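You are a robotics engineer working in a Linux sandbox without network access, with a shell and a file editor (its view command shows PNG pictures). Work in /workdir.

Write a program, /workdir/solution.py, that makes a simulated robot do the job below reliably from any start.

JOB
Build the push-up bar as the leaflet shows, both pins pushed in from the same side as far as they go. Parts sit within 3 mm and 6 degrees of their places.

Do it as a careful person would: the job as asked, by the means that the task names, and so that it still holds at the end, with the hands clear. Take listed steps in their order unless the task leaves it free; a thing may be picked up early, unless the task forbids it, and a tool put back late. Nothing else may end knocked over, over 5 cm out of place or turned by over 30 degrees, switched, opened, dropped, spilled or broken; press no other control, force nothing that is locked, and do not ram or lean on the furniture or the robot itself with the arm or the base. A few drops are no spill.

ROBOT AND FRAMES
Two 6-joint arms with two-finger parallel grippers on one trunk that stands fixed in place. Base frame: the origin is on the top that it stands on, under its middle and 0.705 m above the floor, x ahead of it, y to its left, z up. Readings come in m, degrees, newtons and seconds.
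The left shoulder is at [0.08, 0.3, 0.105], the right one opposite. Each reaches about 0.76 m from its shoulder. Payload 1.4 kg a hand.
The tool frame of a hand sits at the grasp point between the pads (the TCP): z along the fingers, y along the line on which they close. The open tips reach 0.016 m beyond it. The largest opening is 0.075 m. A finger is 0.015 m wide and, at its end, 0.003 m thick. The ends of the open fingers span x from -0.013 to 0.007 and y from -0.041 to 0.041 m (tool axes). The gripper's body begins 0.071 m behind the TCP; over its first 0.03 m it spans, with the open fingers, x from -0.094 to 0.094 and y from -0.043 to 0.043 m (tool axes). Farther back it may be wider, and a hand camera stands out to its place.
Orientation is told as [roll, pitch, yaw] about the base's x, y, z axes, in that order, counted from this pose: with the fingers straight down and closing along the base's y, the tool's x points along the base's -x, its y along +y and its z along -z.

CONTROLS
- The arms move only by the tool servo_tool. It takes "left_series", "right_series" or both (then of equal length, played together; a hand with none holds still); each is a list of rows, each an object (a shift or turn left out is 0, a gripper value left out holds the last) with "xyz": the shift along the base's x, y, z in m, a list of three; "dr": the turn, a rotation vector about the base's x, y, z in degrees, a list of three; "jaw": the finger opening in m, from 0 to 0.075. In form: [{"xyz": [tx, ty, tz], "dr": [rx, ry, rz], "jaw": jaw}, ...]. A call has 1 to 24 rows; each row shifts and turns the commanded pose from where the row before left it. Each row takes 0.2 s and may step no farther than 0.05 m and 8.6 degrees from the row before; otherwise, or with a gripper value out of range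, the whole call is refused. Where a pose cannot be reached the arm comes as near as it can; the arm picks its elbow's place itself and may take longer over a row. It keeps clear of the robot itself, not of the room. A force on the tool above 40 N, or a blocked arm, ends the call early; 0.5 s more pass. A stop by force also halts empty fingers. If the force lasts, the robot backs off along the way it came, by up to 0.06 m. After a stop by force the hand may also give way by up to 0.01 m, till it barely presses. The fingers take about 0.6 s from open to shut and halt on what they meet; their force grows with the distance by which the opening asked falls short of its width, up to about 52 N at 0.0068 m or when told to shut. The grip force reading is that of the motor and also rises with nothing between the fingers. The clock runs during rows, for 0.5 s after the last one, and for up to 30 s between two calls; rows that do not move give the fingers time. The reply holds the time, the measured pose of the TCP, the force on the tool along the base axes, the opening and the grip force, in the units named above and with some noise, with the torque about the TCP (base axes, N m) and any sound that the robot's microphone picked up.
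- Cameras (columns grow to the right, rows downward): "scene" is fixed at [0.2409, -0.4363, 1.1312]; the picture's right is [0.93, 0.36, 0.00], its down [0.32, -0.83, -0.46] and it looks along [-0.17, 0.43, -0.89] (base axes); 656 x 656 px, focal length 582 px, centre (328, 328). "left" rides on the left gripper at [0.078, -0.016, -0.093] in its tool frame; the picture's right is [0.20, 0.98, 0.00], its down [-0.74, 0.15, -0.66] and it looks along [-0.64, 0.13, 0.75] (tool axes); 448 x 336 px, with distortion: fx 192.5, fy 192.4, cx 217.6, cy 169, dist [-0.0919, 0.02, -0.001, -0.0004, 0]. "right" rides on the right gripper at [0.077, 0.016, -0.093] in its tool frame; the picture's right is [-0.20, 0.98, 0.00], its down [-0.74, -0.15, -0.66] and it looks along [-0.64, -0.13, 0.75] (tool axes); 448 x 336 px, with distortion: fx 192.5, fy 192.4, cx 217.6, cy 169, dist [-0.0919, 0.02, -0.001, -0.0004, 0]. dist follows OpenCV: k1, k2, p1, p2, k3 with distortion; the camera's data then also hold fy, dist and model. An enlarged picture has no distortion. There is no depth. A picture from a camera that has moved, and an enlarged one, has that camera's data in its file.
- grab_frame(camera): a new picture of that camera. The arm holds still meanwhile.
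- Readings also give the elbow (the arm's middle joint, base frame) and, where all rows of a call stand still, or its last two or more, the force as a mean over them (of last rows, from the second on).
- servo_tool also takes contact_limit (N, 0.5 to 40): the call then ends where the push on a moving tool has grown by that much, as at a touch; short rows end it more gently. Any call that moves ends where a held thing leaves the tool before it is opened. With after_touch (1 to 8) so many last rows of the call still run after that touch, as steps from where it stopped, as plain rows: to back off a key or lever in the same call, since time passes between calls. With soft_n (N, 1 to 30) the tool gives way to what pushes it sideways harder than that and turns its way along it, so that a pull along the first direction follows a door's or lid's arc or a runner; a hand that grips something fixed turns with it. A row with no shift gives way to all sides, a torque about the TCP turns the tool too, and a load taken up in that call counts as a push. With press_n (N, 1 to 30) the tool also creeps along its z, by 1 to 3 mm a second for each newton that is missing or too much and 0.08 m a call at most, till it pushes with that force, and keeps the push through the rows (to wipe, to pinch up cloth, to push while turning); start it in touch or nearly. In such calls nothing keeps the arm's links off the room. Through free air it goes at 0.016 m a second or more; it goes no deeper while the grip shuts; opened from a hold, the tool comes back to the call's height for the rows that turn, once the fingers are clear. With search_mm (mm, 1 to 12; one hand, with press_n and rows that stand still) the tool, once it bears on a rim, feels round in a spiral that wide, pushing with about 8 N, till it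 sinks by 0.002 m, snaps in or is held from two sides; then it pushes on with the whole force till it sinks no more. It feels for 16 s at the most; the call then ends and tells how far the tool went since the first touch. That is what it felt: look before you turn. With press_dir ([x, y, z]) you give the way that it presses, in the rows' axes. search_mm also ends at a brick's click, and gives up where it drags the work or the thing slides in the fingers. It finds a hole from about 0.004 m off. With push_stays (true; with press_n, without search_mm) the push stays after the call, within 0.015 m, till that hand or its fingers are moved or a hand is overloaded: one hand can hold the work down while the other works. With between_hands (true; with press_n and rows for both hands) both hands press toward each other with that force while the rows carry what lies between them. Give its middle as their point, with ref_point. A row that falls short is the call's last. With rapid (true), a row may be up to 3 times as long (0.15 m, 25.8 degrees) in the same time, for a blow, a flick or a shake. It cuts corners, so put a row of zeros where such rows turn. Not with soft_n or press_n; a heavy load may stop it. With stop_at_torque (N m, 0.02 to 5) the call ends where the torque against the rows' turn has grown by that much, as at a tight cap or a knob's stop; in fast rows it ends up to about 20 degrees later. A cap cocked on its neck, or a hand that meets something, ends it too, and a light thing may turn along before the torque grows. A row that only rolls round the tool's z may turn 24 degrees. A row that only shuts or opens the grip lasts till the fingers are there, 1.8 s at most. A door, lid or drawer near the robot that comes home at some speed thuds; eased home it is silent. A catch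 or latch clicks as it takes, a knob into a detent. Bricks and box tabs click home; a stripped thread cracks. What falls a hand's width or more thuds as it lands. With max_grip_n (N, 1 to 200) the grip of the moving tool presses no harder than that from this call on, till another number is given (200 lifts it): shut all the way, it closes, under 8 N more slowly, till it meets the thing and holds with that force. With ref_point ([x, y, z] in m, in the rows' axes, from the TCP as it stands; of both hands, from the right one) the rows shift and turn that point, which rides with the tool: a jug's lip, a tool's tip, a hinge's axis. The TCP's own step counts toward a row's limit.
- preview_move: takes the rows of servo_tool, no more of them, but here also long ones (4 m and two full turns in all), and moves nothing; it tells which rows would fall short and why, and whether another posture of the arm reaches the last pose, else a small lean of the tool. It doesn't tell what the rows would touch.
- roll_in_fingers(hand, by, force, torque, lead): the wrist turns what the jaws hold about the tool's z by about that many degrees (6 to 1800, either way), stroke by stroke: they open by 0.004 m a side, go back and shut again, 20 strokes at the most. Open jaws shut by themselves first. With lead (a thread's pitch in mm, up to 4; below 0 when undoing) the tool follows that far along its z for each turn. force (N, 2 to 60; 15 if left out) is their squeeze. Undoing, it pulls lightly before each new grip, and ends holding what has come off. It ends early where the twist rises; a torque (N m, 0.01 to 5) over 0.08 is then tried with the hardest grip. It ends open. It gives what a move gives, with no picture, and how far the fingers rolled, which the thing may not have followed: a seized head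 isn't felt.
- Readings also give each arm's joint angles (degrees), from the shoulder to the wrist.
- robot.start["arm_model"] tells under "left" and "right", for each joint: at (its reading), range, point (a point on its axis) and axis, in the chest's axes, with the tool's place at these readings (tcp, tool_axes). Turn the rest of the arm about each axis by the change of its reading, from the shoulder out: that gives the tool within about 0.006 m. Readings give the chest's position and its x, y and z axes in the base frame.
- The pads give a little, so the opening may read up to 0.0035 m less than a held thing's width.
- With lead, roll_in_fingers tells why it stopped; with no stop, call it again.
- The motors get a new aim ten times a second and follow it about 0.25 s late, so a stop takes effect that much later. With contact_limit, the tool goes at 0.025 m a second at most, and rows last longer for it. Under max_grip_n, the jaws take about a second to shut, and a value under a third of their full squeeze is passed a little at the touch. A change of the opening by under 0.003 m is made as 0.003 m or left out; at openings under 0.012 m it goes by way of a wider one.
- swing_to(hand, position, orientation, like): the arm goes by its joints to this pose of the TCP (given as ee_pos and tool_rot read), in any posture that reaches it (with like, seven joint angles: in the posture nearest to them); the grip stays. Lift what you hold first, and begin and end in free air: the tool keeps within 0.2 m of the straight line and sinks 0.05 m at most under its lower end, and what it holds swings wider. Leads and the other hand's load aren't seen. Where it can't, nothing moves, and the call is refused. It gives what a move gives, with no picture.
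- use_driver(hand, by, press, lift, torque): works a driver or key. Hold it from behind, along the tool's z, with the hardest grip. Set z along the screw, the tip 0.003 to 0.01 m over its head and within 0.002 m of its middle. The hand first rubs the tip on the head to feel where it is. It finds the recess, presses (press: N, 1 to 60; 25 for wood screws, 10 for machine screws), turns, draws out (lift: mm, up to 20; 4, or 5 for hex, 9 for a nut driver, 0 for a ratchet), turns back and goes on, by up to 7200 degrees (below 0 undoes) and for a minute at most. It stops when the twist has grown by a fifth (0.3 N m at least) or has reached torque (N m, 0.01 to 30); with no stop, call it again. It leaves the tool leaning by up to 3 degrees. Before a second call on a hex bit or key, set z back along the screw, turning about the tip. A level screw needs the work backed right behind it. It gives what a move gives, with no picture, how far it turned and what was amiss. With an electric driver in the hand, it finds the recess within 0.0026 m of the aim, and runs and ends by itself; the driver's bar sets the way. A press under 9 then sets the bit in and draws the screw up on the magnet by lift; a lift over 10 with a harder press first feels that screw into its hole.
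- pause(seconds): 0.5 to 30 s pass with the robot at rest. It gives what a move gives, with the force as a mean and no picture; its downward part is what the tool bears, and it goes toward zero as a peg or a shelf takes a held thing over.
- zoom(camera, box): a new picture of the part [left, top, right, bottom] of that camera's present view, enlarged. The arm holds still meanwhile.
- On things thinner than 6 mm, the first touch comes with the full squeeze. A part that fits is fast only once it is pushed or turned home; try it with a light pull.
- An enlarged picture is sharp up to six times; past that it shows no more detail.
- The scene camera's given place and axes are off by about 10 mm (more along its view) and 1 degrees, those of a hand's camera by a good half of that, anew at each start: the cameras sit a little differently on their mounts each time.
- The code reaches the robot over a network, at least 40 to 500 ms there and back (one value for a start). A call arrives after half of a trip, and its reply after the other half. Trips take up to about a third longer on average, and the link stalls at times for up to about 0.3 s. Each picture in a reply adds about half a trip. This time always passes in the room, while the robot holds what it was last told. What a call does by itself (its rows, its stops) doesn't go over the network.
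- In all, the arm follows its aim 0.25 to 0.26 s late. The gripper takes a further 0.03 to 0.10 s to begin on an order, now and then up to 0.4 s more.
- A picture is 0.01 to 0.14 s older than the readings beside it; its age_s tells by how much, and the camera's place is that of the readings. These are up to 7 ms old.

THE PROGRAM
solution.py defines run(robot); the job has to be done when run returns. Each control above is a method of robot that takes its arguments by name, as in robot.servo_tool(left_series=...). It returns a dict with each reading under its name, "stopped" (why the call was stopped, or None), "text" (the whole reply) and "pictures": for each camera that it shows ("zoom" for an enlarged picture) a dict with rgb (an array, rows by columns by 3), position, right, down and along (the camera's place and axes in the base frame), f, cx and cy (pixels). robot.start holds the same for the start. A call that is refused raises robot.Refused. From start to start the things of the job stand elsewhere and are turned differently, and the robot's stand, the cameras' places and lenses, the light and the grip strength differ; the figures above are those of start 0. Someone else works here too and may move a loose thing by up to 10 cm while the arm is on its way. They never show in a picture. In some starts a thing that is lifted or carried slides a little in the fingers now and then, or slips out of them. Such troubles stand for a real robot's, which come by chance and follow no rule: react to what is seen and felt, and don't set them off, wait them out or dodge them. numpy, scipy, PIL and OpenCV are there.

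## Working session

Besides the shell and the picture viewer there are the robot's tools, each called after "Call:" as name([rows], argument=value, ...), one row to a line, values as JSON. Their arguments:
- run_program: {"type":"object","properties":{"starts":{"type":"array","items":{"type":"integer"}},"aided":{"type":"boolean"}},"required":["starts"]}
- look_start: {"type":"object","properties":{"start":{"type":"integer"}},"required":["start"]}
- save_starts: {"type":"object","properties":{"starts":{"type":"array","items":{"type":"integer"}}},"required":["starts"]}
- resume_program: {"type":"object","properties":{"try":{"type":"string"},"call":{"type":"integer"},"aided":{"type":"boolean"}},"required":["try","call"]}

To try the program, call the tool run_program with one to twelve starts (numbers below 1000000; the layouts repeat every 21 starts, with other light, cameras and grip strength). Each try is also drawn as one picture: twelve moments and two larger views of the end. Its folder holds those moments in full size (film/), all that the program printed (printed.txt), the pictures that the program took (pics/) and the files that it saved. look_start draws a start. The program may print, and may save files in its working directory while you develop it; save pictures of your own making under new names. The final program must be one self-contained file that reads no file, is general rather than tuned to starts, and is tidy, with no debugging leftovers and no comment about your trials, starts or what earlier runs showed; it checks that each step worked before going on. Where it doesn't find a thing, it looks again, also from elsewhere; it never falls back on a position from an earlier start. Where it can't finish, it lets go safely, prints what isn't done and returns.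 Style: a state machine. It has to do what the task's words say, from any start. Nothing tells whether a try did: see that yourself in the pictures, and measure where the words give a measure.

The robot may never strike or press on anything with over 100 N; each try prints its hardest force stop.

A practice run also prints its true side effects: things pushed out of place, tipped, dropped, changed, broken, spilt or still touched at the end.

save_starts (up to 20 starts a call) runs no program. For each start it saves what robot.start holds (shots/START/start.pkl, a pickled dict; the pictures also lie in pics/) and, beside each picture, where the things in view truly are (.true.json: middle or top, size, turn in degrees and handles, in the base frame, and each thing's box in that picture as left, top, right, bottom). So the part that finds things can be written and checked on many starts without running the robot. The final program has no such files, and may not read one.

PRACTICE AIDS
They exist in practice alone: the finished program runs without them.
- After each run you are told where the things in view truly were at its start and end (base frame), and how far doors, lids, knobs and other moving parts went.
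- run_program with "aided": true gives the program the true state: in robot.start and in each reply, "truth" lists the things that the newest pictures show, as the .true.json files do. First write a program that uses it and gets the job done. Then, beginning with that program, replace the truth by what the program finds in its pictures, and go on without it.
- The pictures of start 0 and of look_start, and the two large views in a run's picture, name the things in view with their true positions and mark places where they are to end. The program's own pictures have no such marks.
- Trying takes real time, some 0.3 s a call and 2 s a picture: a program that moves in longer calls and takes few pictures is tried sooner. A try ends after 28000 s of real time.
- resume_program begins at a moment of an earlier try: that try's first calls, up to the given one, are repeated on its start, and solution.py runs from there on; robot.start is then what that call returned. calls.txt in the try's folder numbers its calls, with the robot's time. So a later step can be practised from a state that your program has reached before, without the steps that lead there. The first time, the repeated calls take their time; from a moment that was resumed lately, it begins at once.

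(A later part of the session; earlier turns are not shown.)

```bash
cd /workdir && ls && wc -l src/*.py && cat mk.sh && cat src/head.py src/kin.py src/shapes.py src/kinds.py
```

```text
mk.sh
old
pics
runs
shots
solution.py
src
start0
tmp
  173 src/arm.py
   38 src/dev.py
   47 src/devrun.py
   34 src/e4.py
   29 src/e5.py
   77 src/find.py
   21 src/head.py
  239 src/job.py
  133 src/kin.py
   83 src/kinds.py
  126 src/plan.py
  284 src/shapes.py
  177 src/vis.py
  156 src/world.py
 1617 total
#!/bin/bash
# mk.sh [checkpoint] [extra.py]
cd /workdir/src; (cat head.py kin.py shapes.py kinds.py vis.py find.py arm.py world.py plan.py job.py dev.py devrun.py; echo "RESUME='${1:+/workdir/$1}'"; [ -n "$2" ] && cat $2) > ../solution.py; cd ..; python -c "import solution"
"""Builds the push-up bar: two uprights into the sole, the grip bar into their forks,
then both locking pins from one side.

Every thing has a model whose edges are fitted to the pictures of the scene camera and the
hand cameras. A planner picks grasps that the arm can reach both where a part lies and where
it belongs. The state machine at the end of the file works through the leaflet's steps.
"""
import enum
import itertools
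import math
from dataclasses import dataclass, field

import cv2
import numpy as np
from scipy.spatial import ConvexHull
from scipy.spatial.transform import Rotation


class Setback(Exception):
    """A step has not gone as planned."""


# ---------------------------------------------------------------- geometry

EX, EY, EZ = np.eye(3)


def unit(v):
    v = np.asarray(v, float)
    return v / np.linalg.norm(v)


def rot(vector):
    """Rotation matrix of a rotation vector in radians."""
    return cv2.Rodrigues(np.array(vector, float).reshape(3, 1))[0]


def turn(axis, degrees):
    return rot(axis * math.radians(degrees))


def rotvec(matrix):
    return Rotation.from_matrix(matrix).as_rotvec()


def pose(position=(0, 0, 0), rotation=None):
    out = np.eye(4)
    out[:3, 3] = position
    if rotation is not None:
        out[:3, :3] = rotation
    return out


def inv(t):
    return pose(-t[:3, :3].T @ t[:3, 3], t[:3, :3].T)


def apply(t, points):
    return np.asarray(points, float) @ t[:3, :3].T + t[:3, 3]


def shifted(t, shift):
    return pose(t[:3, 3] + shift, t[:3, :3])


def nudged(t, twist):
    """A pose moved by a shift and a turn in its own axes."""
    return t @ pose(twist[:3], rot(twist[3:]))


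def twist_to(a, b):
    step = inv(a) @ b
    return np.r_[step[:3, 3], rotvec(step[:3, :3])]


def gap(a, b):
    """Distance in m and angle in degrees between two poses."""
    twist = twist_to(a, b)
    return np.linalg.norm(twist[:3]), math.degrees(np.linalg.norm(twist[3:]))


def between(a, b, share):
    return nudged(a, share * twist_to(a, b))


def spread(mm, degrees):
    """Covariance of a pose from its standard deviations, one or three of each kind."""
    return np.diag(np.r_[np.ones(3) * mm / 1000, np.ones(3) * np.radians(degrees)] ** 2 + 1e-12)


# -------------------------------------------------------------- kinematics

TOOL_DOWN = np.diag([-1.0, 1.0, -1.0])
JOINT_LOW = np.array([-148.0, -88, 2, -88, 2, -118])
JOINT_HIGH = np.array([173.0, 118, 175, 88, 178, 118])
UPPER_ARM, FOREARM, FOREARM_RISE, WRIST_LINK = 0.264, 0.245, 0.06, 0.074
SHOULDER_OUT, SHOULDER_UP = 0.02, 0.105
WRIST_TO_TCP = np.array([0.044, 0.0, 0.1662])
SIDE = {"left": 1.0, "right": -1.0}


def arm_foot(hand):
    return np.array([0.06, 0.3 * SIDE[hand], 0.0])


def links(hand, q):
    """Poses of the foot, the upper arm, the forearm, the wrist link and the tool."""
    s = SIDE[hand]
    foot = pose(arm_foot(hand), turn(EZ, -s * q[0]))
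    upper = foot @ pose([SHOULDER_OUT, 0, SHOULDER_UP], turn(EY, q[1]))
    fore = upper @ pose([0, 0, UPPER_ARM], turn(EY, q[2] - 90))
    wrist = fore @ pose([FOREARM, 0, FOREARM_RISE], turn(EY, q[3] - 90))
    roll = turn(EX, s * (q[4] - 90)) @ turn(EZ, s * q[5]) @ TOOL_DOWN
    return foot, upper, fore, wrist, wrist @ pose(roll @ WRIST_TO_TCP - WRIST_LINK * EZ, roll)


def forward(hand, q):
    return links(hand, q)[-1]


def inverse(hand, tool):
    """Joint angles for a tool pose (elbow up), or None beyond the arm's length."""
    s = SIDE[hand]
    wrist = tool[:3, 3] - tool[:3, :3] @ WRIST_TO_TCP - arm_foot(hand)
    bearing = math.degrees(math.atan2(wrist[1], wrist[0]))
    r = turn(EZ, -bearing) @ tool[:3, :3] @ TOOL_DOWN
    pitch = math.atan2(r[0, 2], r[2, 2])
    roll = -math.asin(max(-1.0, min(1.0, r[1, 2])))
    spin = math.atan2(r[1, 0], r[1, 1])
    out = math.hypot(wrist[0], wrist[1]) + WRIST_LINK * math.sin(pitch) - SHOULDER_OUT
    up = wrist[2] + WRIST_LINK * math.cos(pitch) - SHOULDER_UP
    lower = math.hypot(FOREARM, FOREARM_RISE)
    cosine = (out * out + up * up - UPPER_ARM ** 2 - lower ** 2) / (2 * UPPER_ARM * lower)
    if abs(cosine) >= 1:
        return None
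    bend = math.acos(cosine)
    q2 = math.atan2(out, up) - math.atan2(lower * math.sin(bend), UPPER_ARM + lower * cosine)
    q3 = bend + math.atan2(FOREARM_RISE, FOREARM)
    q4 = pitch - q2 - q3 + math.pi
    return np.array([-s * bearing, *np.degrees([q2, q3, q4]),
                     90 + s * math.degrees(roll), s * math.degrees(spin)])


def joint_margin(q):
    """Degrees left to the nearest joint stop, or to a stretched elbow."""
    if q is None:
        return -90.0
    return float(min((q - JOINT_LOW).min(), (JOINT_HIGH - q).min(), (q[2] - 20) / 2))


def read_tool(reply, hand):
    rotation = Rotation.from_euler("xyz", reply[hand + "_tool_rot"], degrees=True).as_matrix()
    return pose(reply[hand + "_ee_pos"], rotation @ TOOL_DOWN)


# ------------------------------------------------------------------ shapes

def rectangle(length, width):
    return np.array([[-1, -1], [1, -1], [1, 1], [-1, 1]]) * [length / 2, width / 2]


def circle(radius, count=20):
    angles = np.arange(count) * 2 * math.pi / count
    return radius * np.c_[np.cos(angles), np.sin(angles)]


def rounded(length, width, radius, count=4):
    angles = np.linspace(0, math.pi / 2, count + 1)
    centres = rectangle(length - 2 * radius, width - 2 * radius)
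    return np.vstack([c + radius * np.c_[np.cos(angles + k), np.sin(angles + k)]
                      for k, c in zip(np.radians([180, 270, 0, 90]), centres)])


def level(outline, z):
    return np.c_[outline, np.full(len(outline), z)]


def corners(xs, ys, zs):
    return np.array(list(itertools.product(xs, ys, zs)), float)


def rod(a, b, radius):
    """Corners of an eight-sided rod from a to b."""
    across = np.linalg.svd([np.subtract(b, a)])[2][1:]
    return np.vstack([end + circle(radius * 1.05, 8) @ across for end in (a, b)])


class Shape:
    """Edges that can show in a picture, and convex solids that hide or block other things.
    An edge marked as smooth shows only where it is part of the silhouette."""

    def __init__(self, margin=-0.0002):
        self.margin = margin
        self.edges, self.solids, self.hulls = np.zeros((0, 13)), [], []

    def edge(self, a, b, face1, face2, smooth=False):
        self.edges = np.vstack([self.edges, [*a, *b, *face1, *face2, smooth]])

    def solid(self, points):
        planes = ConvexHull(points).equations
        self.solids.append(planes[np.unique(planes.round(6), axis=0, return_index=True)[1]])
        self.hulls.append(np.array(points, float))
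        return self

    def prism(self, outline, low, high, frame=np.eye(4), caps=(0, 1), smooth=False):
        """The edges of an anticlockwise outline in the frame's x-y plane, drawn out along its z."""
        ring = [apply(frame, level(outline, z)) for z in (low, high)]
        axis = frame[:3, 2]
        sides = [unit(np.cross(b - a, axis)) for a, b in zip(ring[0], np.roll(ring[0], -1, 0))]
        for i, side in enumerate(sides):
            self.edge(ring[0][i], ring[1][i], sides[i - 1], side, smooth)
            for cap in caps:
                after = ring[cap][(i + 1) % len(sides)]
                self.edge(ring[cap][i], after, side, axis * (2 * cap - 1), smooth)
        return self

    def block(self, size, low, high, at=(0, 0), caps=(0, 1)):
        outline = rectangle(*size) + at
        self.prism(outline, low, high, caps=caps)
        return self.solid(np.vstack([level(outline, low), level(outline, high)]))

    def lathe(self, profile, frame=np.eye(4), rims=None, count=36):
        """A convex profile of (radius, z), from low to high, turned about the frame's z."""
        rings = [apply(frame, level(circle(r, count), z)) for r, z in profile]
        steps = np.diff([(0, profile[0][1]), *profile, (0, profile[-1][1])], axis=0)
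        outward = circle(1, 2 * count)[1::2]
        faces = [level(dz * outward, -dr) @ frame[:3, :3].T / math.hypot(dr, dz) for dr, dz in steps]
        for k, ring in enumerate(rings):
            for i in range(count):
                self.edge(ring[i], ring[(i + 1) % count], faces[k][i], faces[k + 1][i],
                          rims is not None and k not in rims)
                if k:
                    self.edge(rings[k - 1][i], ring[i], faces[k][i - 1], faces[k][i], True)
        return self.solid(np.vstack([ring[::2] for ring in rings]))

    def loft(self, sections):
        """The silhouette of a body through four-cornered sections; the first is its tip."""
        for k, (a, b) in enumerate(zip(sections, sections[1:])):
            middle, faces = (a.mean(0) + b.mean(0)) / 2, []
            for i, j in zip(range(4), (1, 2, 3, 0)):
                face = unit(np.cross(a[j] - b[i], b[j] - a[i]))
                faces.append(face * np.sign(face @ ((a[i] + a[j] + b[i] + b[j]) / 4 - middle)))
            for i in range(4):
                self.edge(a[i], b[i], faces[i - 1], faces[i], True)
                if k == 0:
                    self.edge(a[i], a[(i + 1) % 4], faces[i], EZ, True)
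            self.solid(np.vstack([a, b]))
        return self

    def opening(self, outline, frame):
        """The rim of a hole in the face whose outward normal is the frame's z."""
        ring = apply(frame, level(outline, 0))
        for a, b in zip(ring, np.roll(ring, -1, 0)):
            self.edge(a, b, frame[:3, 2], frame[:3, 2])
        return self


class Body:
    """A thing or camera, placed relative to its parent (none: the base frame)."""

    def __init__(self, name, shape=None, local=None, parent=None):
        self.name, self.shape, self.parent = name, shape, parent
        self.local = np.eye(4) if local is None else local

    @property
    def pose(self):
        return self.local if self.parent is None else self.parent.pose @ self.local

    def place(self, where, parent=None):
        self.parent = parent
        self.local = where if parent is None else inv(parent.pose) @ where

    def chain(self):
        return [self] + (self.parent.chain() if self.parent else [])

    def cloud(self):
        return apply(self.pose, np.vstack(self.shape.hulls))


class Solids:
    """The solids of some bodies as they stand, in the base frame."""

    def __init__(self, bodies):
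        self.planes, self.owners, balls = [], [], []
        for body in bodies:
            where = body.pose
            for planes, hull in zip(body.shape.solids, body.shape.hulls):
                normals = planes[:, :3] @ where[:3, :3].T
                self.planes.append(np.c_[normals, planes[:, 3] - normals @ where[:3, 3]])
                self.owners.append(body)
                middle = hull.mean(0)
                balls.append([*apply(where, middle), np.linalg.norm(hull - middle, axis=1).max()])
        self.balls, self.stack = np.array(balls), np.vstack(self.planes)
        self.firsts = np.cumsum([0] + [len(planes) for planes in self.planes[:-1]])

    def distance(self, points):
        """At least how far each point is from the nearest solid."""
        heights = self.stack[:, :3] @ points.T + self.stack[:, 3:]
        return np.maximum.reduceat(heights, self.firsts).min(0)

    def hide(self, camera, points, owner=None):
        """Which points of the owner lie behind or in a solid, seen from the camera."""
        eye, hidden = camera.pose[:3, 3], np.zeros(len(points), bool)
        rays, centres = points - eye, self.balls[:, :3] - eye
        lengths, along = np.maximum((rays * rays).sum(1), 1e-12), centres @ rays.T
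        share = np.clip(along / lengths, 0, 1)
        apart = (centres * centres).sum(1)[:, None] - 2 * share * along + share * share * lengths
        close = apart < (self.balls[:, 3:] + 0.005) ** 2
        for k in np.flatnonzero(close.any(1)):
            near, planes, body = np.flatnonzero(close[k] & ~hidden), self.planes[k], self.owners[k]
            if body is not camera and len(near):
                margin = -0.0002 if body is owner else body.shape.margin
                height = planes[:, :3] @ eye + planes[:, 3] - margin
                slope = rays[near] @ planes[:, :3].T
                cut = -height / np.where(np.abs(slope) < 1e-12, 1e-12, slope)
                enter = np.where(slope < -1e-12, cut, 0).max(1)
                leave = np.where(slope >= -1e-12, cut, 1).min(1)
                hidden[near] = np.maximum(enter, 0) < np.minimum(leave, 1)
        return hidden


# ------------------------------------------------------- things of the job

ALONG_X = pose(rotation=np.array([EY, EZ, EX]).T)
SOLE_HEIGHT, SOCKET_X, TENON = 0.024, 0.105, 0.016
UPRIGHT_HALF, UPRIGHT_TOP, HOLE_Z = 0.025, 0.1, 0.078
BAR_RADIUS, PIN_RADIUS, PIN_HEAD, PIN_SHAFT = 0.018, 0.009, 0.017, 0.057
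TRAY_FLOOR = 0.004


def facing_y(side, y, x, z):
    return pose([x, side * y, z], turn(EX, -90 * side))


def sole_shape():
    """Origin in the middle of the top face."""
    shape = Shape().block((0.27, 0.1), -SOLE_HEIGHT, 0)
    for end in (-1, 1):
        shape.opening(rectangle(0.021, 0.031), pose([end * SOCKET_X, 0, 0]))
    return shape


def upright_shape():
    """Origin in the middle of the shoulder, the slot along x."""
    half, xs = 0.0249, (-0.0149, 0.0149)
    cheek = [(half, 0.0942), (0.0221, 0.0998), (0.011, 0.0998), (0.0075, 0.0942), (0.0075, 0.0602)]
    outline = np.array([(-half, 0), (half, 0), *cheek, *[(-y, z) for y, z in cheek[::-1]]])
    shape = Shape().prism(outline, *xs, ALONG_X).solid(corners(xs, (-half, half), (0, 0.0602)))
    for side in (-1, 1):
        section = cheek[:4] + [(0.0075, 0.05), (half, 0.05)]
        shape.solid([[x, side * y, z] for x in xs for y, z in section])
        shape.opening(circle(0.0048), facing_y(side, half, 0, HOLE_Z))
    return shape.block((0.0198, 0.0298), -TENON, 0, caps=(0,))


def bar_shape():
    """Origin in the middle, the length along x, the holes along y."""
    shape = Shape().lathe([(0.0179, -0.0886), (0.0179, 0.0886)], ALONG_X)
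    for end in (-1, 1):
        shape.block((0.031, 0.0135), -BAR_RADIUS, BAR_RADIUS, at=(end * 0.1045, 0))
        for side in (-1, 1):
            shape.opening(circle(0.0053), facing_y(side, 0.00675, end * SOCKET_X, 0))
    return shape


def pin_shape():
    """Origin under the head, the shaft along -z."""
    head = [(PIN_RADIUS, 0), (PIN_RADIUS, PIN_HEAD - 0.002), (PIN_RADIUS - 0.002, PIN_HEAD)]
    return Shape().lathe(head).lathe([(0.004, -PIN_SHAFT), (0.004, 0)], rims=(0,))


def tray_shape():
    """Origin on the table under the middle; with the rack, the pin holders and the bar's clips."""
    shape = Shape().prism(rounded(0.301, 0.22, 0.0215), 0.002, 0.011, smooth=True)
    shape.solid(corners((-0.14, 0.14), (-0.1, 0.1), (0, TRAY_FLOOR)))
    shape.block((0.12, 0.054), TRAY_FLOOR, 0.02, at=(-0.07, 0.055))
    for x in (-0.105, -0.035):
        shape.opening(rectangle(0.022, 0.032), pose([x, 0.055, 0.02]))
    for x in (0.04, 0.105):
        shape.lathe([(0.012, TRAY_FLOOR), (0.012, 0.028)], pose([x, 0.055, 0]))
        shape.opening(circle(0.0068), pose([x, 0.055, 0.028]))
    for s in (-1, 1):
        shape.solid(corners((-0.135, 0.135), (s * 0.105, s * 0.109), (0.003, 0.01)))
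        shape.solid(corners((s * 0.145, s * 0.149), (-0.095, 0.095), (0.003, 0.01)))
        for y in (-0.0655, -0.0445):
            shape.solid(corners((s * 0.097, s * 0.113), (y - 0.003, y + 0.003), (TRAY_FLOOR, 0.018)))
    return shape


# ----------------------------------------------------------- robot's shape

def stand_shape():
    """The arms' base plates and the camera pole, in the base frame."""
    shape = Shape(margin=0.003)
    for hand in SIDE:
        plate = rounded(0.07, 0.2, 0.007, 1) + arm_foot(hand)[:2]
        shape.prism(plate, 0, 0.002, smooth=True)
    shape.solid(rod((0, 0, 0), (0, 0, 0.045), 0.052)).solid(rod((0, 0, 0), (0, 0, 0.1), 0.036))
    return shape.solid(rod((0, 0, 0), (0, 0, 0.8), 0.021)).solid(rod((0, 0, 0.7), (0, 0, 0.85), 0.06))


def link_shapes():
    """Foot, upper arm, forearm and wrist link, each in the frame that links() gives."""
    sets = [
        [rod((0, 0, 0.003), (0, 0, 0.07), 0.038), rod((0.02, -0.04, 0.105), (0.02, 0.04, 0.105), 0.04)],
        [corners((-0.035, 0.035), (-0.04, 0.04), (0, UPPER_ARM + 0.04))],
        [corners((-0.04, 0.07), (-0.045, 0.045), (-0.03, 0.09)),
         corners((0.05, FOREARM + 0.03), (-0.033, 0.033), (0.03, 0.09))],
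        [corners((-0.03, 0.035), (-0.035, 0.035), (-0.06, 0.03)),
         rod((0.03, 0, -WRIST_LINK), (0.085, 0, -WRIST_LINK), 0.03)],
    ]
    shapes = [Shape(margin=0.012) for _ in sets]
    for shape, solids in zip(shapes, sets):
        for points in solids:
            shape.solid(points)
    return shapes


def palm_shape():
    shape = Shape(margin=0.005).solid(corners((-0.094, 0.012), (-0.043, 0.043), (-0.09, -0.06)))
    shape.solid(rod((-0.044, 0, -0.085), (-0.044, 0, -0.18), 0.03))
    return shape.solid(rod((-0.02, 0, -0.125), (0.06, 0, -0.12), 0.008))


def finger_sections(side):
    """Cross sections of a finger from its tip back, with its pad in the plane y = 0."""
    table = [(0.016, 0.0057, -0.0047, 0.0029, 0.0026), (0.0, 0.0068, -0.0184, 0.0047, 0.006),
             (-0.02, 0.0085, -0.0316, 0.0087, 0.0118), (-0.04, 0.0089, -0.0453, 0.0168, 0.02),
             (-0.052, 0.01, -0.092, 0.028, 0.028), (-0.07, 0.01, -0.092, 0.032, 0.032)]
    return np.array([[(front, 0, z), (front, side * thick, z), (back, side * stout, z), (back, 0, z)]
                     for z, front, back, thick, stout in table])


def finger_shape(side):
    sections = finger_sections(side)
    shape = Shape(margin=0.002).loft(sections[:4])
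    return shape.solid(np.vstack(sections[3:5])).solid(np.vstack(sections[4:]))


# ------------------------------------------------------------------- kinds

@dataclass
class Grasp:
    pose: np.ndarray        # of the tool, in the part's frame
    width: float
    cost: float


@dataclass
class Kind:
    """What is known about a sort of thing before it is seen."""
    name: str
    shape: Shape
    tint: tuple             # log red/green, log blue/green and log brightness, then their tolerances
    restings: list          # poses in which it can lie on a top, but for a turn about z
    twins: list = field(default_factory=lambda: [np.eye(4)])    # poses in which it looks the same
    grasps: list = field(default_factory=list)


def spin(axis, degrees):
    return pose(rotation=turn(axis, degrees))


def nearest_twin(kind, where, like):
    """Of the poses that look the same as where, the one turned least from like."""
    return max((where @ twin for twin in kind.twins), key=lambda t: (t[:3, :3] * like[:3, :3]).sum())


def leaning_grasp(point, degrees, reach=0.0, frame=np.eye(4)):
    """A tool that closes along the frame's y on a point which lies reach beyond its TCP,
    with the frame's -z that many degrees from the fingers toward the camera."""
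    return frame @ pose(point, turn(EY, -degrees) @ TOOL_DOWN) @ pose([0, 0, -reach])


def upright_kind():
    grasps = []
    for lean in range(-135, 136, 9):
        cost = min(0.5, abs(lean - 27) / 90)
        height = 0.07 if abs(lean) < 90 else 0.03
        grasps.append(Grasp(leaning_grasp((0, 0, height), lean), 0.05, cost))
        grasps.append(Grasp(leaning_grasp((0, 0, 0.05), lean, 0.006), 0.05, cost + 0.1))
        if lean % 2 and abs(lean) > 25:
            grasps.append(Grasp(leaning_grasp((0, 0, 0.05), lean, 0, spin(EZ, 90)), 0.03, cost + 0.2))
    restings = [pose([0, 0, 0.015], turn(EY, 90)), pose([0, 0, UPRIGHT_HALF], turn(EX, 90)),
                pose([0, 0, TENON]), pose([0, 0, UPRIGHT_TOP], turn(EX, 180))]
    return Kind("upright", upright_shape(), (0.19, -0.38, 0.35, 0.1, 0.15, 0.4), restings,
                [spin(EZ, 0), spin(EZ, 180)], grasps)


def bar_kind():
    grasps = [Grasp(leaning_grasp((-0.02, 0, 0), lean, 0.003, spin(EX, roll)), 2 * BAR_RADIUS,
                    abs(lean) / 120 + abs(roll) / 400)
              for roll in range(-90, 90, 10) for lean in (-24, -12, 0, 12, 24)]
    restings = [pose([0, 0, BAR_RADIUS], turn(EX, roll)) for roll in (0, 45, 90, 135)]
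    return Kind("grip bar", bar_shape(), (0.33, -0.26, -0.25, 0.1, 0.1, 0.35), restings,
                [spin(EZ, a) @ spin(EX, b) for a in (0, 180) for b in (0, 180)], grasps)


def pin_kind():
    leans = [-120, -110, -100, -90, -75, -60, -52, -45, 0, 45, 52, 60, 75, 90, 97, 104, 111, 118, 125]
    grasps = [Grasp(leaning_grasp((0, 0, 0.009), lean, 0.009), 2 * PIN_RADIUS, abs(lean) / 300)
              for lean in leans]
    restings = [pose([0, 0, PIN_RADIUS], turn(EY, 85)), pose([0, 0, PIN_HEAD], turn(EY, 180))]
    return Kind("pin", pin_shape(), (0.95, -0.1, -0.5, 0.3, 0.25, 0.6), restings,
                [spin(EZ, a) for a in range(0, 360, 10)], grasps)


def sole_kind():
    return Kind("sole", sole_shape(), (0.0, 0.02, -0.5, 0.14, 0.14, 0.45), [pose([0, 0, SOLE_HEIGHT])],
                [spin(EZ, 0), spin(EZ, 180)])


def tray_kind():
    return Kind("tray", tray_shape(), (-0.3, 0.25, -0.2, 0.2, 0.17, 0.5), [np.eye(4)])


class Thing(Body):
    def __init__(self, kind, local=None, parent=None):
        super().__init__(kind.name, kind.shape, local, parent)
        self.kind = kind
```

```bash
cd /workdir && cat src/vis.py src/find.py
```

```text
# ---------------------------------------------------------------- pictures

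FAINT = 3.0


def camera_pose(data):
    axes = np.array([data["right"], data["down"], data["along"]], float).T
    return pose(data["position"], Rotation.from_matrix(axes).as_matrix())


def project(camera, f, centre, points):
    """Pixels and depths of points in the base frame."""
    local = apply(inv(camera.pose), points)
    depth = np.maximum(local[..., 2], 1e-3)
    return local[..., :2] * (f / depth[..., None]) + centre, local[..., 2]


def doubled(normals):
    """Directions with their angles doubled, so that opposite ones are alike."""
    return np.c_[normals[:, 0] ** 2 - normals[:, 1] ** 2, 2 * normals[:, 0] * normals[:, 1]]


class Picture:
    def __init__(self, data, camera):
        self.camera, self.rgb = camera, np.asarray(data["rgb"])
        self.f, self.centre = data["f"], np.array([data["cx"], data["cy"]]) - 0.5
        self.size = np.array(self.rgb.shape[1::-1])
        self.tone = cv2.GaussianBlur(np.sqrt(self.rgb.astype(np.float32) + 12) * 20, (0, 0), 0.8)
        self.fields = {}

    def project(self, points):
        return project(self.camera, self.f, self.centre, points)

    def shows(self, points, solids, owner=None):
        pixels, depth = self.project(points)
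        shown = ((pixels > 3) & (pixels < self.size - 4)).all(-1) & (depth > 0.02)
        if shown.any():
            shown[shown] = ~solids.hide(self.camera, points[shown], owner)
        return shown

    def sample(self, pixels):
        pixels = pixels.astype(np.float32)
        return cv2.remap(self.tone, pixels[..., 0], pixels[..., 1], cv2.INTER_LINEAR,
                         borderMode=cv2.BORDER_REPLICATE)

    def outline(self, body, solids, spacing=5.0, whole=False):
        """Points along the visible edges of a body, and their directions, in its own frame.
        With whole, also those beyond the picture's border."""
        edges, where = body.shape.edges, body.pose
        sight = apply(inv(where), self.camera.pose[:3, 3]) - (edges[:, :3] + edges[:, 3:6]) / 2
        sight /= np.linalg.norm(sight, axis=1)[:, None]
        one, two = (edges[:, 6:9] * sight).sum(1), (edges[:, 9:12] * sight).sum(1)
        edges = edges[np.where(edges[:, 12] > 0, one * two < 0, np.maximum(one, two) > 0.08)]
        a, b = edges[:, :3], edges[:, 3:6]
        lengths = np.linalg.norm(self.project(apply(where, b))[0] - self.project(apply(where, a))[0], axis=1)
        counts = np.diff(np.round(np.r_[0, np.cumsum(np.minimum(lengths, 3000) / spacing)])).astype(int)
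        which = np.repeat(np.arange(len(edges)), counts)
        share = (np.arange(len(which)) - np.repeat(np.cumsum(counts) - counts, counts) + 0.5) / counts[which]
        points, ways = a[which] + share[:, None] * (b - a)[which], (b - a)[which]
        placed = apply(where, points)
        keep = ~solids.hide(self.camera, placed, body) if whole else self.shows(placed, solids, body)
        return points[keep], ways[keep] / np.linalg.norm(ways[keep], axis=1)[:, None]

    def normals(self, body, points, ways):
        where = body.pose
        pixels = self.project(apply(where, points))[0]
        along = self.project(apply(where, points + 1e-4 * ways))[0] - pixels
        along /= np.maximum(np.linalg.norm(along, axis=1), 1e-9)[:, None]
        return pixels, np.c_[-along[:, 1], along[:, 0]]

    def edges_near(self, pixels, normals, reach):
        """For each pixel, the offset along its normal to the likeliest edge, and its contrast."""
        span, pitch = math.ceil(reach) + 2, 0.5 if reach < 8 else 1.0
        steps = np.arange(-span, span + 0.1, pitch)
        line = pixels[:, None] + steps[None, :, None] * normals[:, None]
        side = 1.5 * np.c_[normals[:, 1], -normals[:, 0]][:, None]
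        profile = (self.sample(line) + self.sample(line + side) + self.sample(line - side)) / 3
        slope = np.linalg.norm(profile[:, 2:] - profile[:, :-2], axis=2) / (2 * pitch)
        left, mid, right, steps = slope[:, :-2], slope[:, 1:-1], slope[:, 2:], steps[2:-2]
        score = ((mid >= left) & (mid > right)) * mid / (mid + 12) * np.exp(-(steps / reach) ** 2)
        row, best = np.arange(len(pixels)), score.argmax(1)
        left, mid, right = left[row, best], mid[row, best], right[row, best]
        fine = np.clip(0.5 * (right - left) / np.maximum(2 * mid - left - right, 1e-6), -1, 1)
        return steps[best] + pitch * fine, np.where(score[row, best] > 0, mid, 0)

    def field(self, shrink):
        """Direction (as a doubled angle) and strength of the edges, in a smaller picture."""
        if shrink not in self.fields:
            small = cv2.resize(self.tone, None, fx=1 / shrink, fy=1 / shrink, interpolation=cv2.INTER_AREA)
            small = cv2.GaussianBlur(small, (0, 0), 0.7)
            gx, gy = cv2.Scharr(small, -1, 1, 0) / 32, cv2.Scharr(small, -1, 0, 1) / 32
            xx, yy, xy = (gx * gx).sum(2), (gy * gy).sum(2), (gx * gy).sum(2)
            power = xx + yy + 1e-6
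            scale = np.sqrt(power) / (np.sqrt(power) + 12) / power
            self.fields[shrink] = np.dstack([xx - yy, 2 * xy]) * scale[..., None]
        return self.fields[shrink]

    def best_shift(self, bodies, solids, reach, shrink=None):
        """The shift in pixels that lays the bodies' edges best on the picture's, and its score."""
        shrink = shrink or max(1, round(reach / 16))
        found = [self.normals(body, *self.outline(body, solids, 3 * shrink)) for body in bodies]
        pixels, normals = (np.vstack(part) for part in zip(*found))
        if len(pixels) < 8:
            return np.zeros(2), 0.0
        span = math.ceil(reach / shrink)
        field = np.pad(self.field(shrink), ((span + 1, span + 1), (span + 1, span + 1), (0, 0)))
        cells = np.round((pixels + 0.5) / shrink - 0.5).astype(int) + 1
        votes = np.zeros((2 * span + 1,) * 2)
        for (u, v), direction in zip(cells, doubled(normals)):
            votes += field[v:v + 2 * span + 1, u:u + 2 * span + 1] @ direction
        grid = np.arange(-span, span + 1)
        votes *= (1 - 0.1 * (grid[:, None] ** 2 + grid[None] ** 2) / span ** 2) / len(cells)
        v, u = np.unravel_index(votes.argmax(), votes.shape)
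        return np.array([grid[u], grid[v]]) * shrink, float(votes[v, u])


def fit(pictures, bodies, free, blockers, reaches=(12, 8, 6, 4, 3, 2, 2), priors=None, spacing=5.0):
    """Moves the free bodies until the edges of the bodies lie on edges of the pictures.
    free maps a body to its covariance about its prior pose; the new covariances are returned."""
    order = list(free)
    priors = priors or {body: body.local for body in order}
    stiffness = np.zeros((6 * len(order),) * 2)
    for k, body in enumerate(order):
        stiffness[6 * k:6 * k + 6, 6 * k:6 * k + 6] = np.linalg.inv(free[body])
    for round_, reach in enumerate(reaches):
        if round_ % 2 == 0:
            solids = Solids(blockers)
            samples = [(p, body, *p.outline(body, solids, spacing)) for p in pictures for body in bodies]
        matches = []
        for picture, body, points, ways in samples:
            if len(points):
                pixels, normals = picture.normals(body, points, ways)
                offset, contrast = picture.edges_near(pixels, normals, reach)
                weight = (contrast > FAINT) * contrast / (contrast + 10)
                matches.append((picture, body, points, pixels + offset[:, None] * normals, normals, weight))
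        for _ in range(2):
            off = np.concatenate([twist_to(priors[body], body.local) for body in order])
            matrix, pull = stiffness.copy(), -stiffness @ off
            for picture, body, points, targets, normals, weight in matches:
                rows, miss = sensitivity(picture, body, points, targets, normals, order)
                trust = weight / (1 + (miss / (0.3 * reach)) ** 2) ** 2 / (0.6 * reach) ** 2
                matrix += rows.T @ (rows * trust[:, None])
                pull += rows.T @ (miss * trust)
            for body, step in zip(order, np.linalg.solve(matrix, pull).reshape(-1, 6)):
                body.local = nudged(body.local, step)
    covariance = np.linalg.inv(matrix)
    return {body: covariance[6 * k:6 * k + 6, 6 * k:6 * k + 6] for k, body in enumerate(order)}


def sensitivity(picture, body, points, targets, normals, order):
    """How edge points move along their normals as the free bodies move, and how far they miss."""
    world = apply(body.pose, points)
    pixels, depth = picture.project(world)
    grade = np.c_[normals * picture.f, -((pixels - picture.centre) * normals).sum(1)]
    grade = (grade / np.maximum(depth, 0.01)[:, None]) @ picture.camera.pose[:3, :3].T
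    rows = np.zeros((len(world), 6 * len(order)))
    for sign, chain in ((1, body.chain()), (-1, picture.camera.chain())):
        for link in chain:
            if link in order:
                k, where = 6 * order.index(link), link.pose
                rows[:, k:k + 3] += sign * grade @ where[:3, :3]
                rows[:, k + 3:k + 6] += sign * np.cross(world - where[:3, 3], grade) @ where[:3, :3]
    return rows, ((targets - pixels) * normals).sum(1)


def support(pictures, bodies, blockers):
    """The share of the bodies' visible edge points that lie on an edge, and their number."""
    solids, good, total = Solids(blockers), 0.0, 0
    for picture, body in itertools.product(pictures, bodies):
        points, ways = picture.outline(body, solids)
        if len(points):
            offset, contrast = picture.edges_near(*picture.normals(body, points, ways), 3)
            good += (np.exp(-(offset / 1.3) ** 4) * np.clip(contrast / 3 - 0.7, 0, 1)).sum()
            total += len(points)
    return good / max(total, 1), total


# ------------------------------------------------------------------ finding

def likeness(colours, kind):
    """How well colours suit a kind of thing, from 0 to 1."""
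    red, green, blue = np.moveaxis(np.log(colours.astype(np.float32) + 4), -1, 0)
    tint = np.stack([red - green, blue - green, green - math.log(128)], -1)
    return np.exp(-0.5 * (((tint - kind.tint[:3]) / kind.tint[3:]) ** 2).sum(-1))


def inner_points(thing):
    """Points within the first solid of a thing, where its colour shows."""
    hull = thing.shape.hulls[0]
    return np.random.default_rng(0).dirichlet(np.full(len(hull), 2.5 / len(hull)), 24) @ hull


def colour_match(picture, thing, blockers):
    points = apply(thing.pose, inner_points(thing))
    points = points[picture.shows(points, Solids([body for body in blockers if body is not thing]))]
    if not len(points):
        return 0.0
    u, v = np.round(picture.project(points)[0]).astype(int).T
    return float(likeness(picture.rgb[v, u], thing.kind).mean())


def search_field(picture, kind, shrink, covers):
    """Edge directions and colour likeness, blank where other bodies cover the view."""
    edges = picture.field(shrink)
    colours = cv2.resize(picture.rgb, edges.shape[1::-1], interpolation=cv2.INTER_AREA)
    open_view = np.ones(edges.shape[:2], np.uint8)
    for body in covers:
        for hull in body.shape.hulls if body is not picture.camera else []:
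            pixels, depth = picture.project(apply(body.pose, hull))
            if depth.min() > 0.01:
                cv2.fillConvexPoly(open_view, cv2.convexHull((pixels / shrink).astype(np.int32)), 0)
    field = np.dstack([edges, likeness(colours, kind)]) * open_view[..., None]
    return np.pad(field, ((1, 1), (1, 1), (0, 0))).astype(np.float32)


def propose(picture, thing, centre, radius, heights, covers, count=6):
    """The likeliest resting poses of a thing within a radius of a point, best first."""
    probe = Body(thing.name, thing.shape)
    size = np.linalg.norm(probe.cloud()[:, :2], axis=1).max().clip(0.05)
    pixel = np.linalg.norm(picture.camera.pose[:3, 3] - [*centre[:2], 0]) / picture.f
    shrink = max(1, round(max(radius / 90, size / 40) / pixel))
    field, step = search_field(picture, thing.kind, shrink, covers), 1.3 * shrink * pixel
    marks = np.arange(-radius, radius, step)
    spots = corners(marks, marks, heights)
    spots = spots[np.hypot(*spots[:, :2].T) < radius] + [*centre[:2], 0]

    def votes(at, points):
        pixels = picture.project(at[:, None] + points)[0]
        cells = np.clip((pixels + 0.5) / shrink + 1, 0, np.array(field.shape[1::-1]) - 1).astype(int)
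        return field[cells[..., 1], cells[..., 0]]

    patch = corners(*[np.linspace(-size / 3, size / 3, 4)] * 2, [0.01])
    spots = spots[votes(spots, patch)[..., 2].max(1) > 0.25]
    found, inside = [], inner_points(thing)
    yaws = np.arange(0, 360, math.degrees(1.5 * step / size)) if len(spots) else []
    for resting, yaw in itertools.product(thing.kind.restings, yaws):
        lying = spin(EZ, yaw) @ resting
        probe.local = shifted(lying, spots.mean(0))
        points, ways = picture.outline(probe, Solids([probe]), size / pixel / 6, whole=True)
        direction = doubled(picture.normals(probe, points, ways)[1])
        score = np.einsum("spc,pc->s", votes(spots, apply(lying, points))[..., :2], direction) / len(points)
        best = np.argsort(-score)[:len(spots) // 30 + 5]
        score = score[best] + 0.4 * votes(spots[best], apply(lying, inside))[..., 2].mean(1)
        found.append((score.max(), shifted(lying, spots[best[score.argmax()]])))
    chosen = []
    for _, where in sorted(found, key=lambda item: -item[0]):
        if all(distance > 0.01 or angle > 12 for distance, angle in
               (gap(where, nearest_twin(thing.kind, other, where)) for other in chosen)):
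            chosen.append(where)
        if len(chosen) == count:
            break
    return chosen
```

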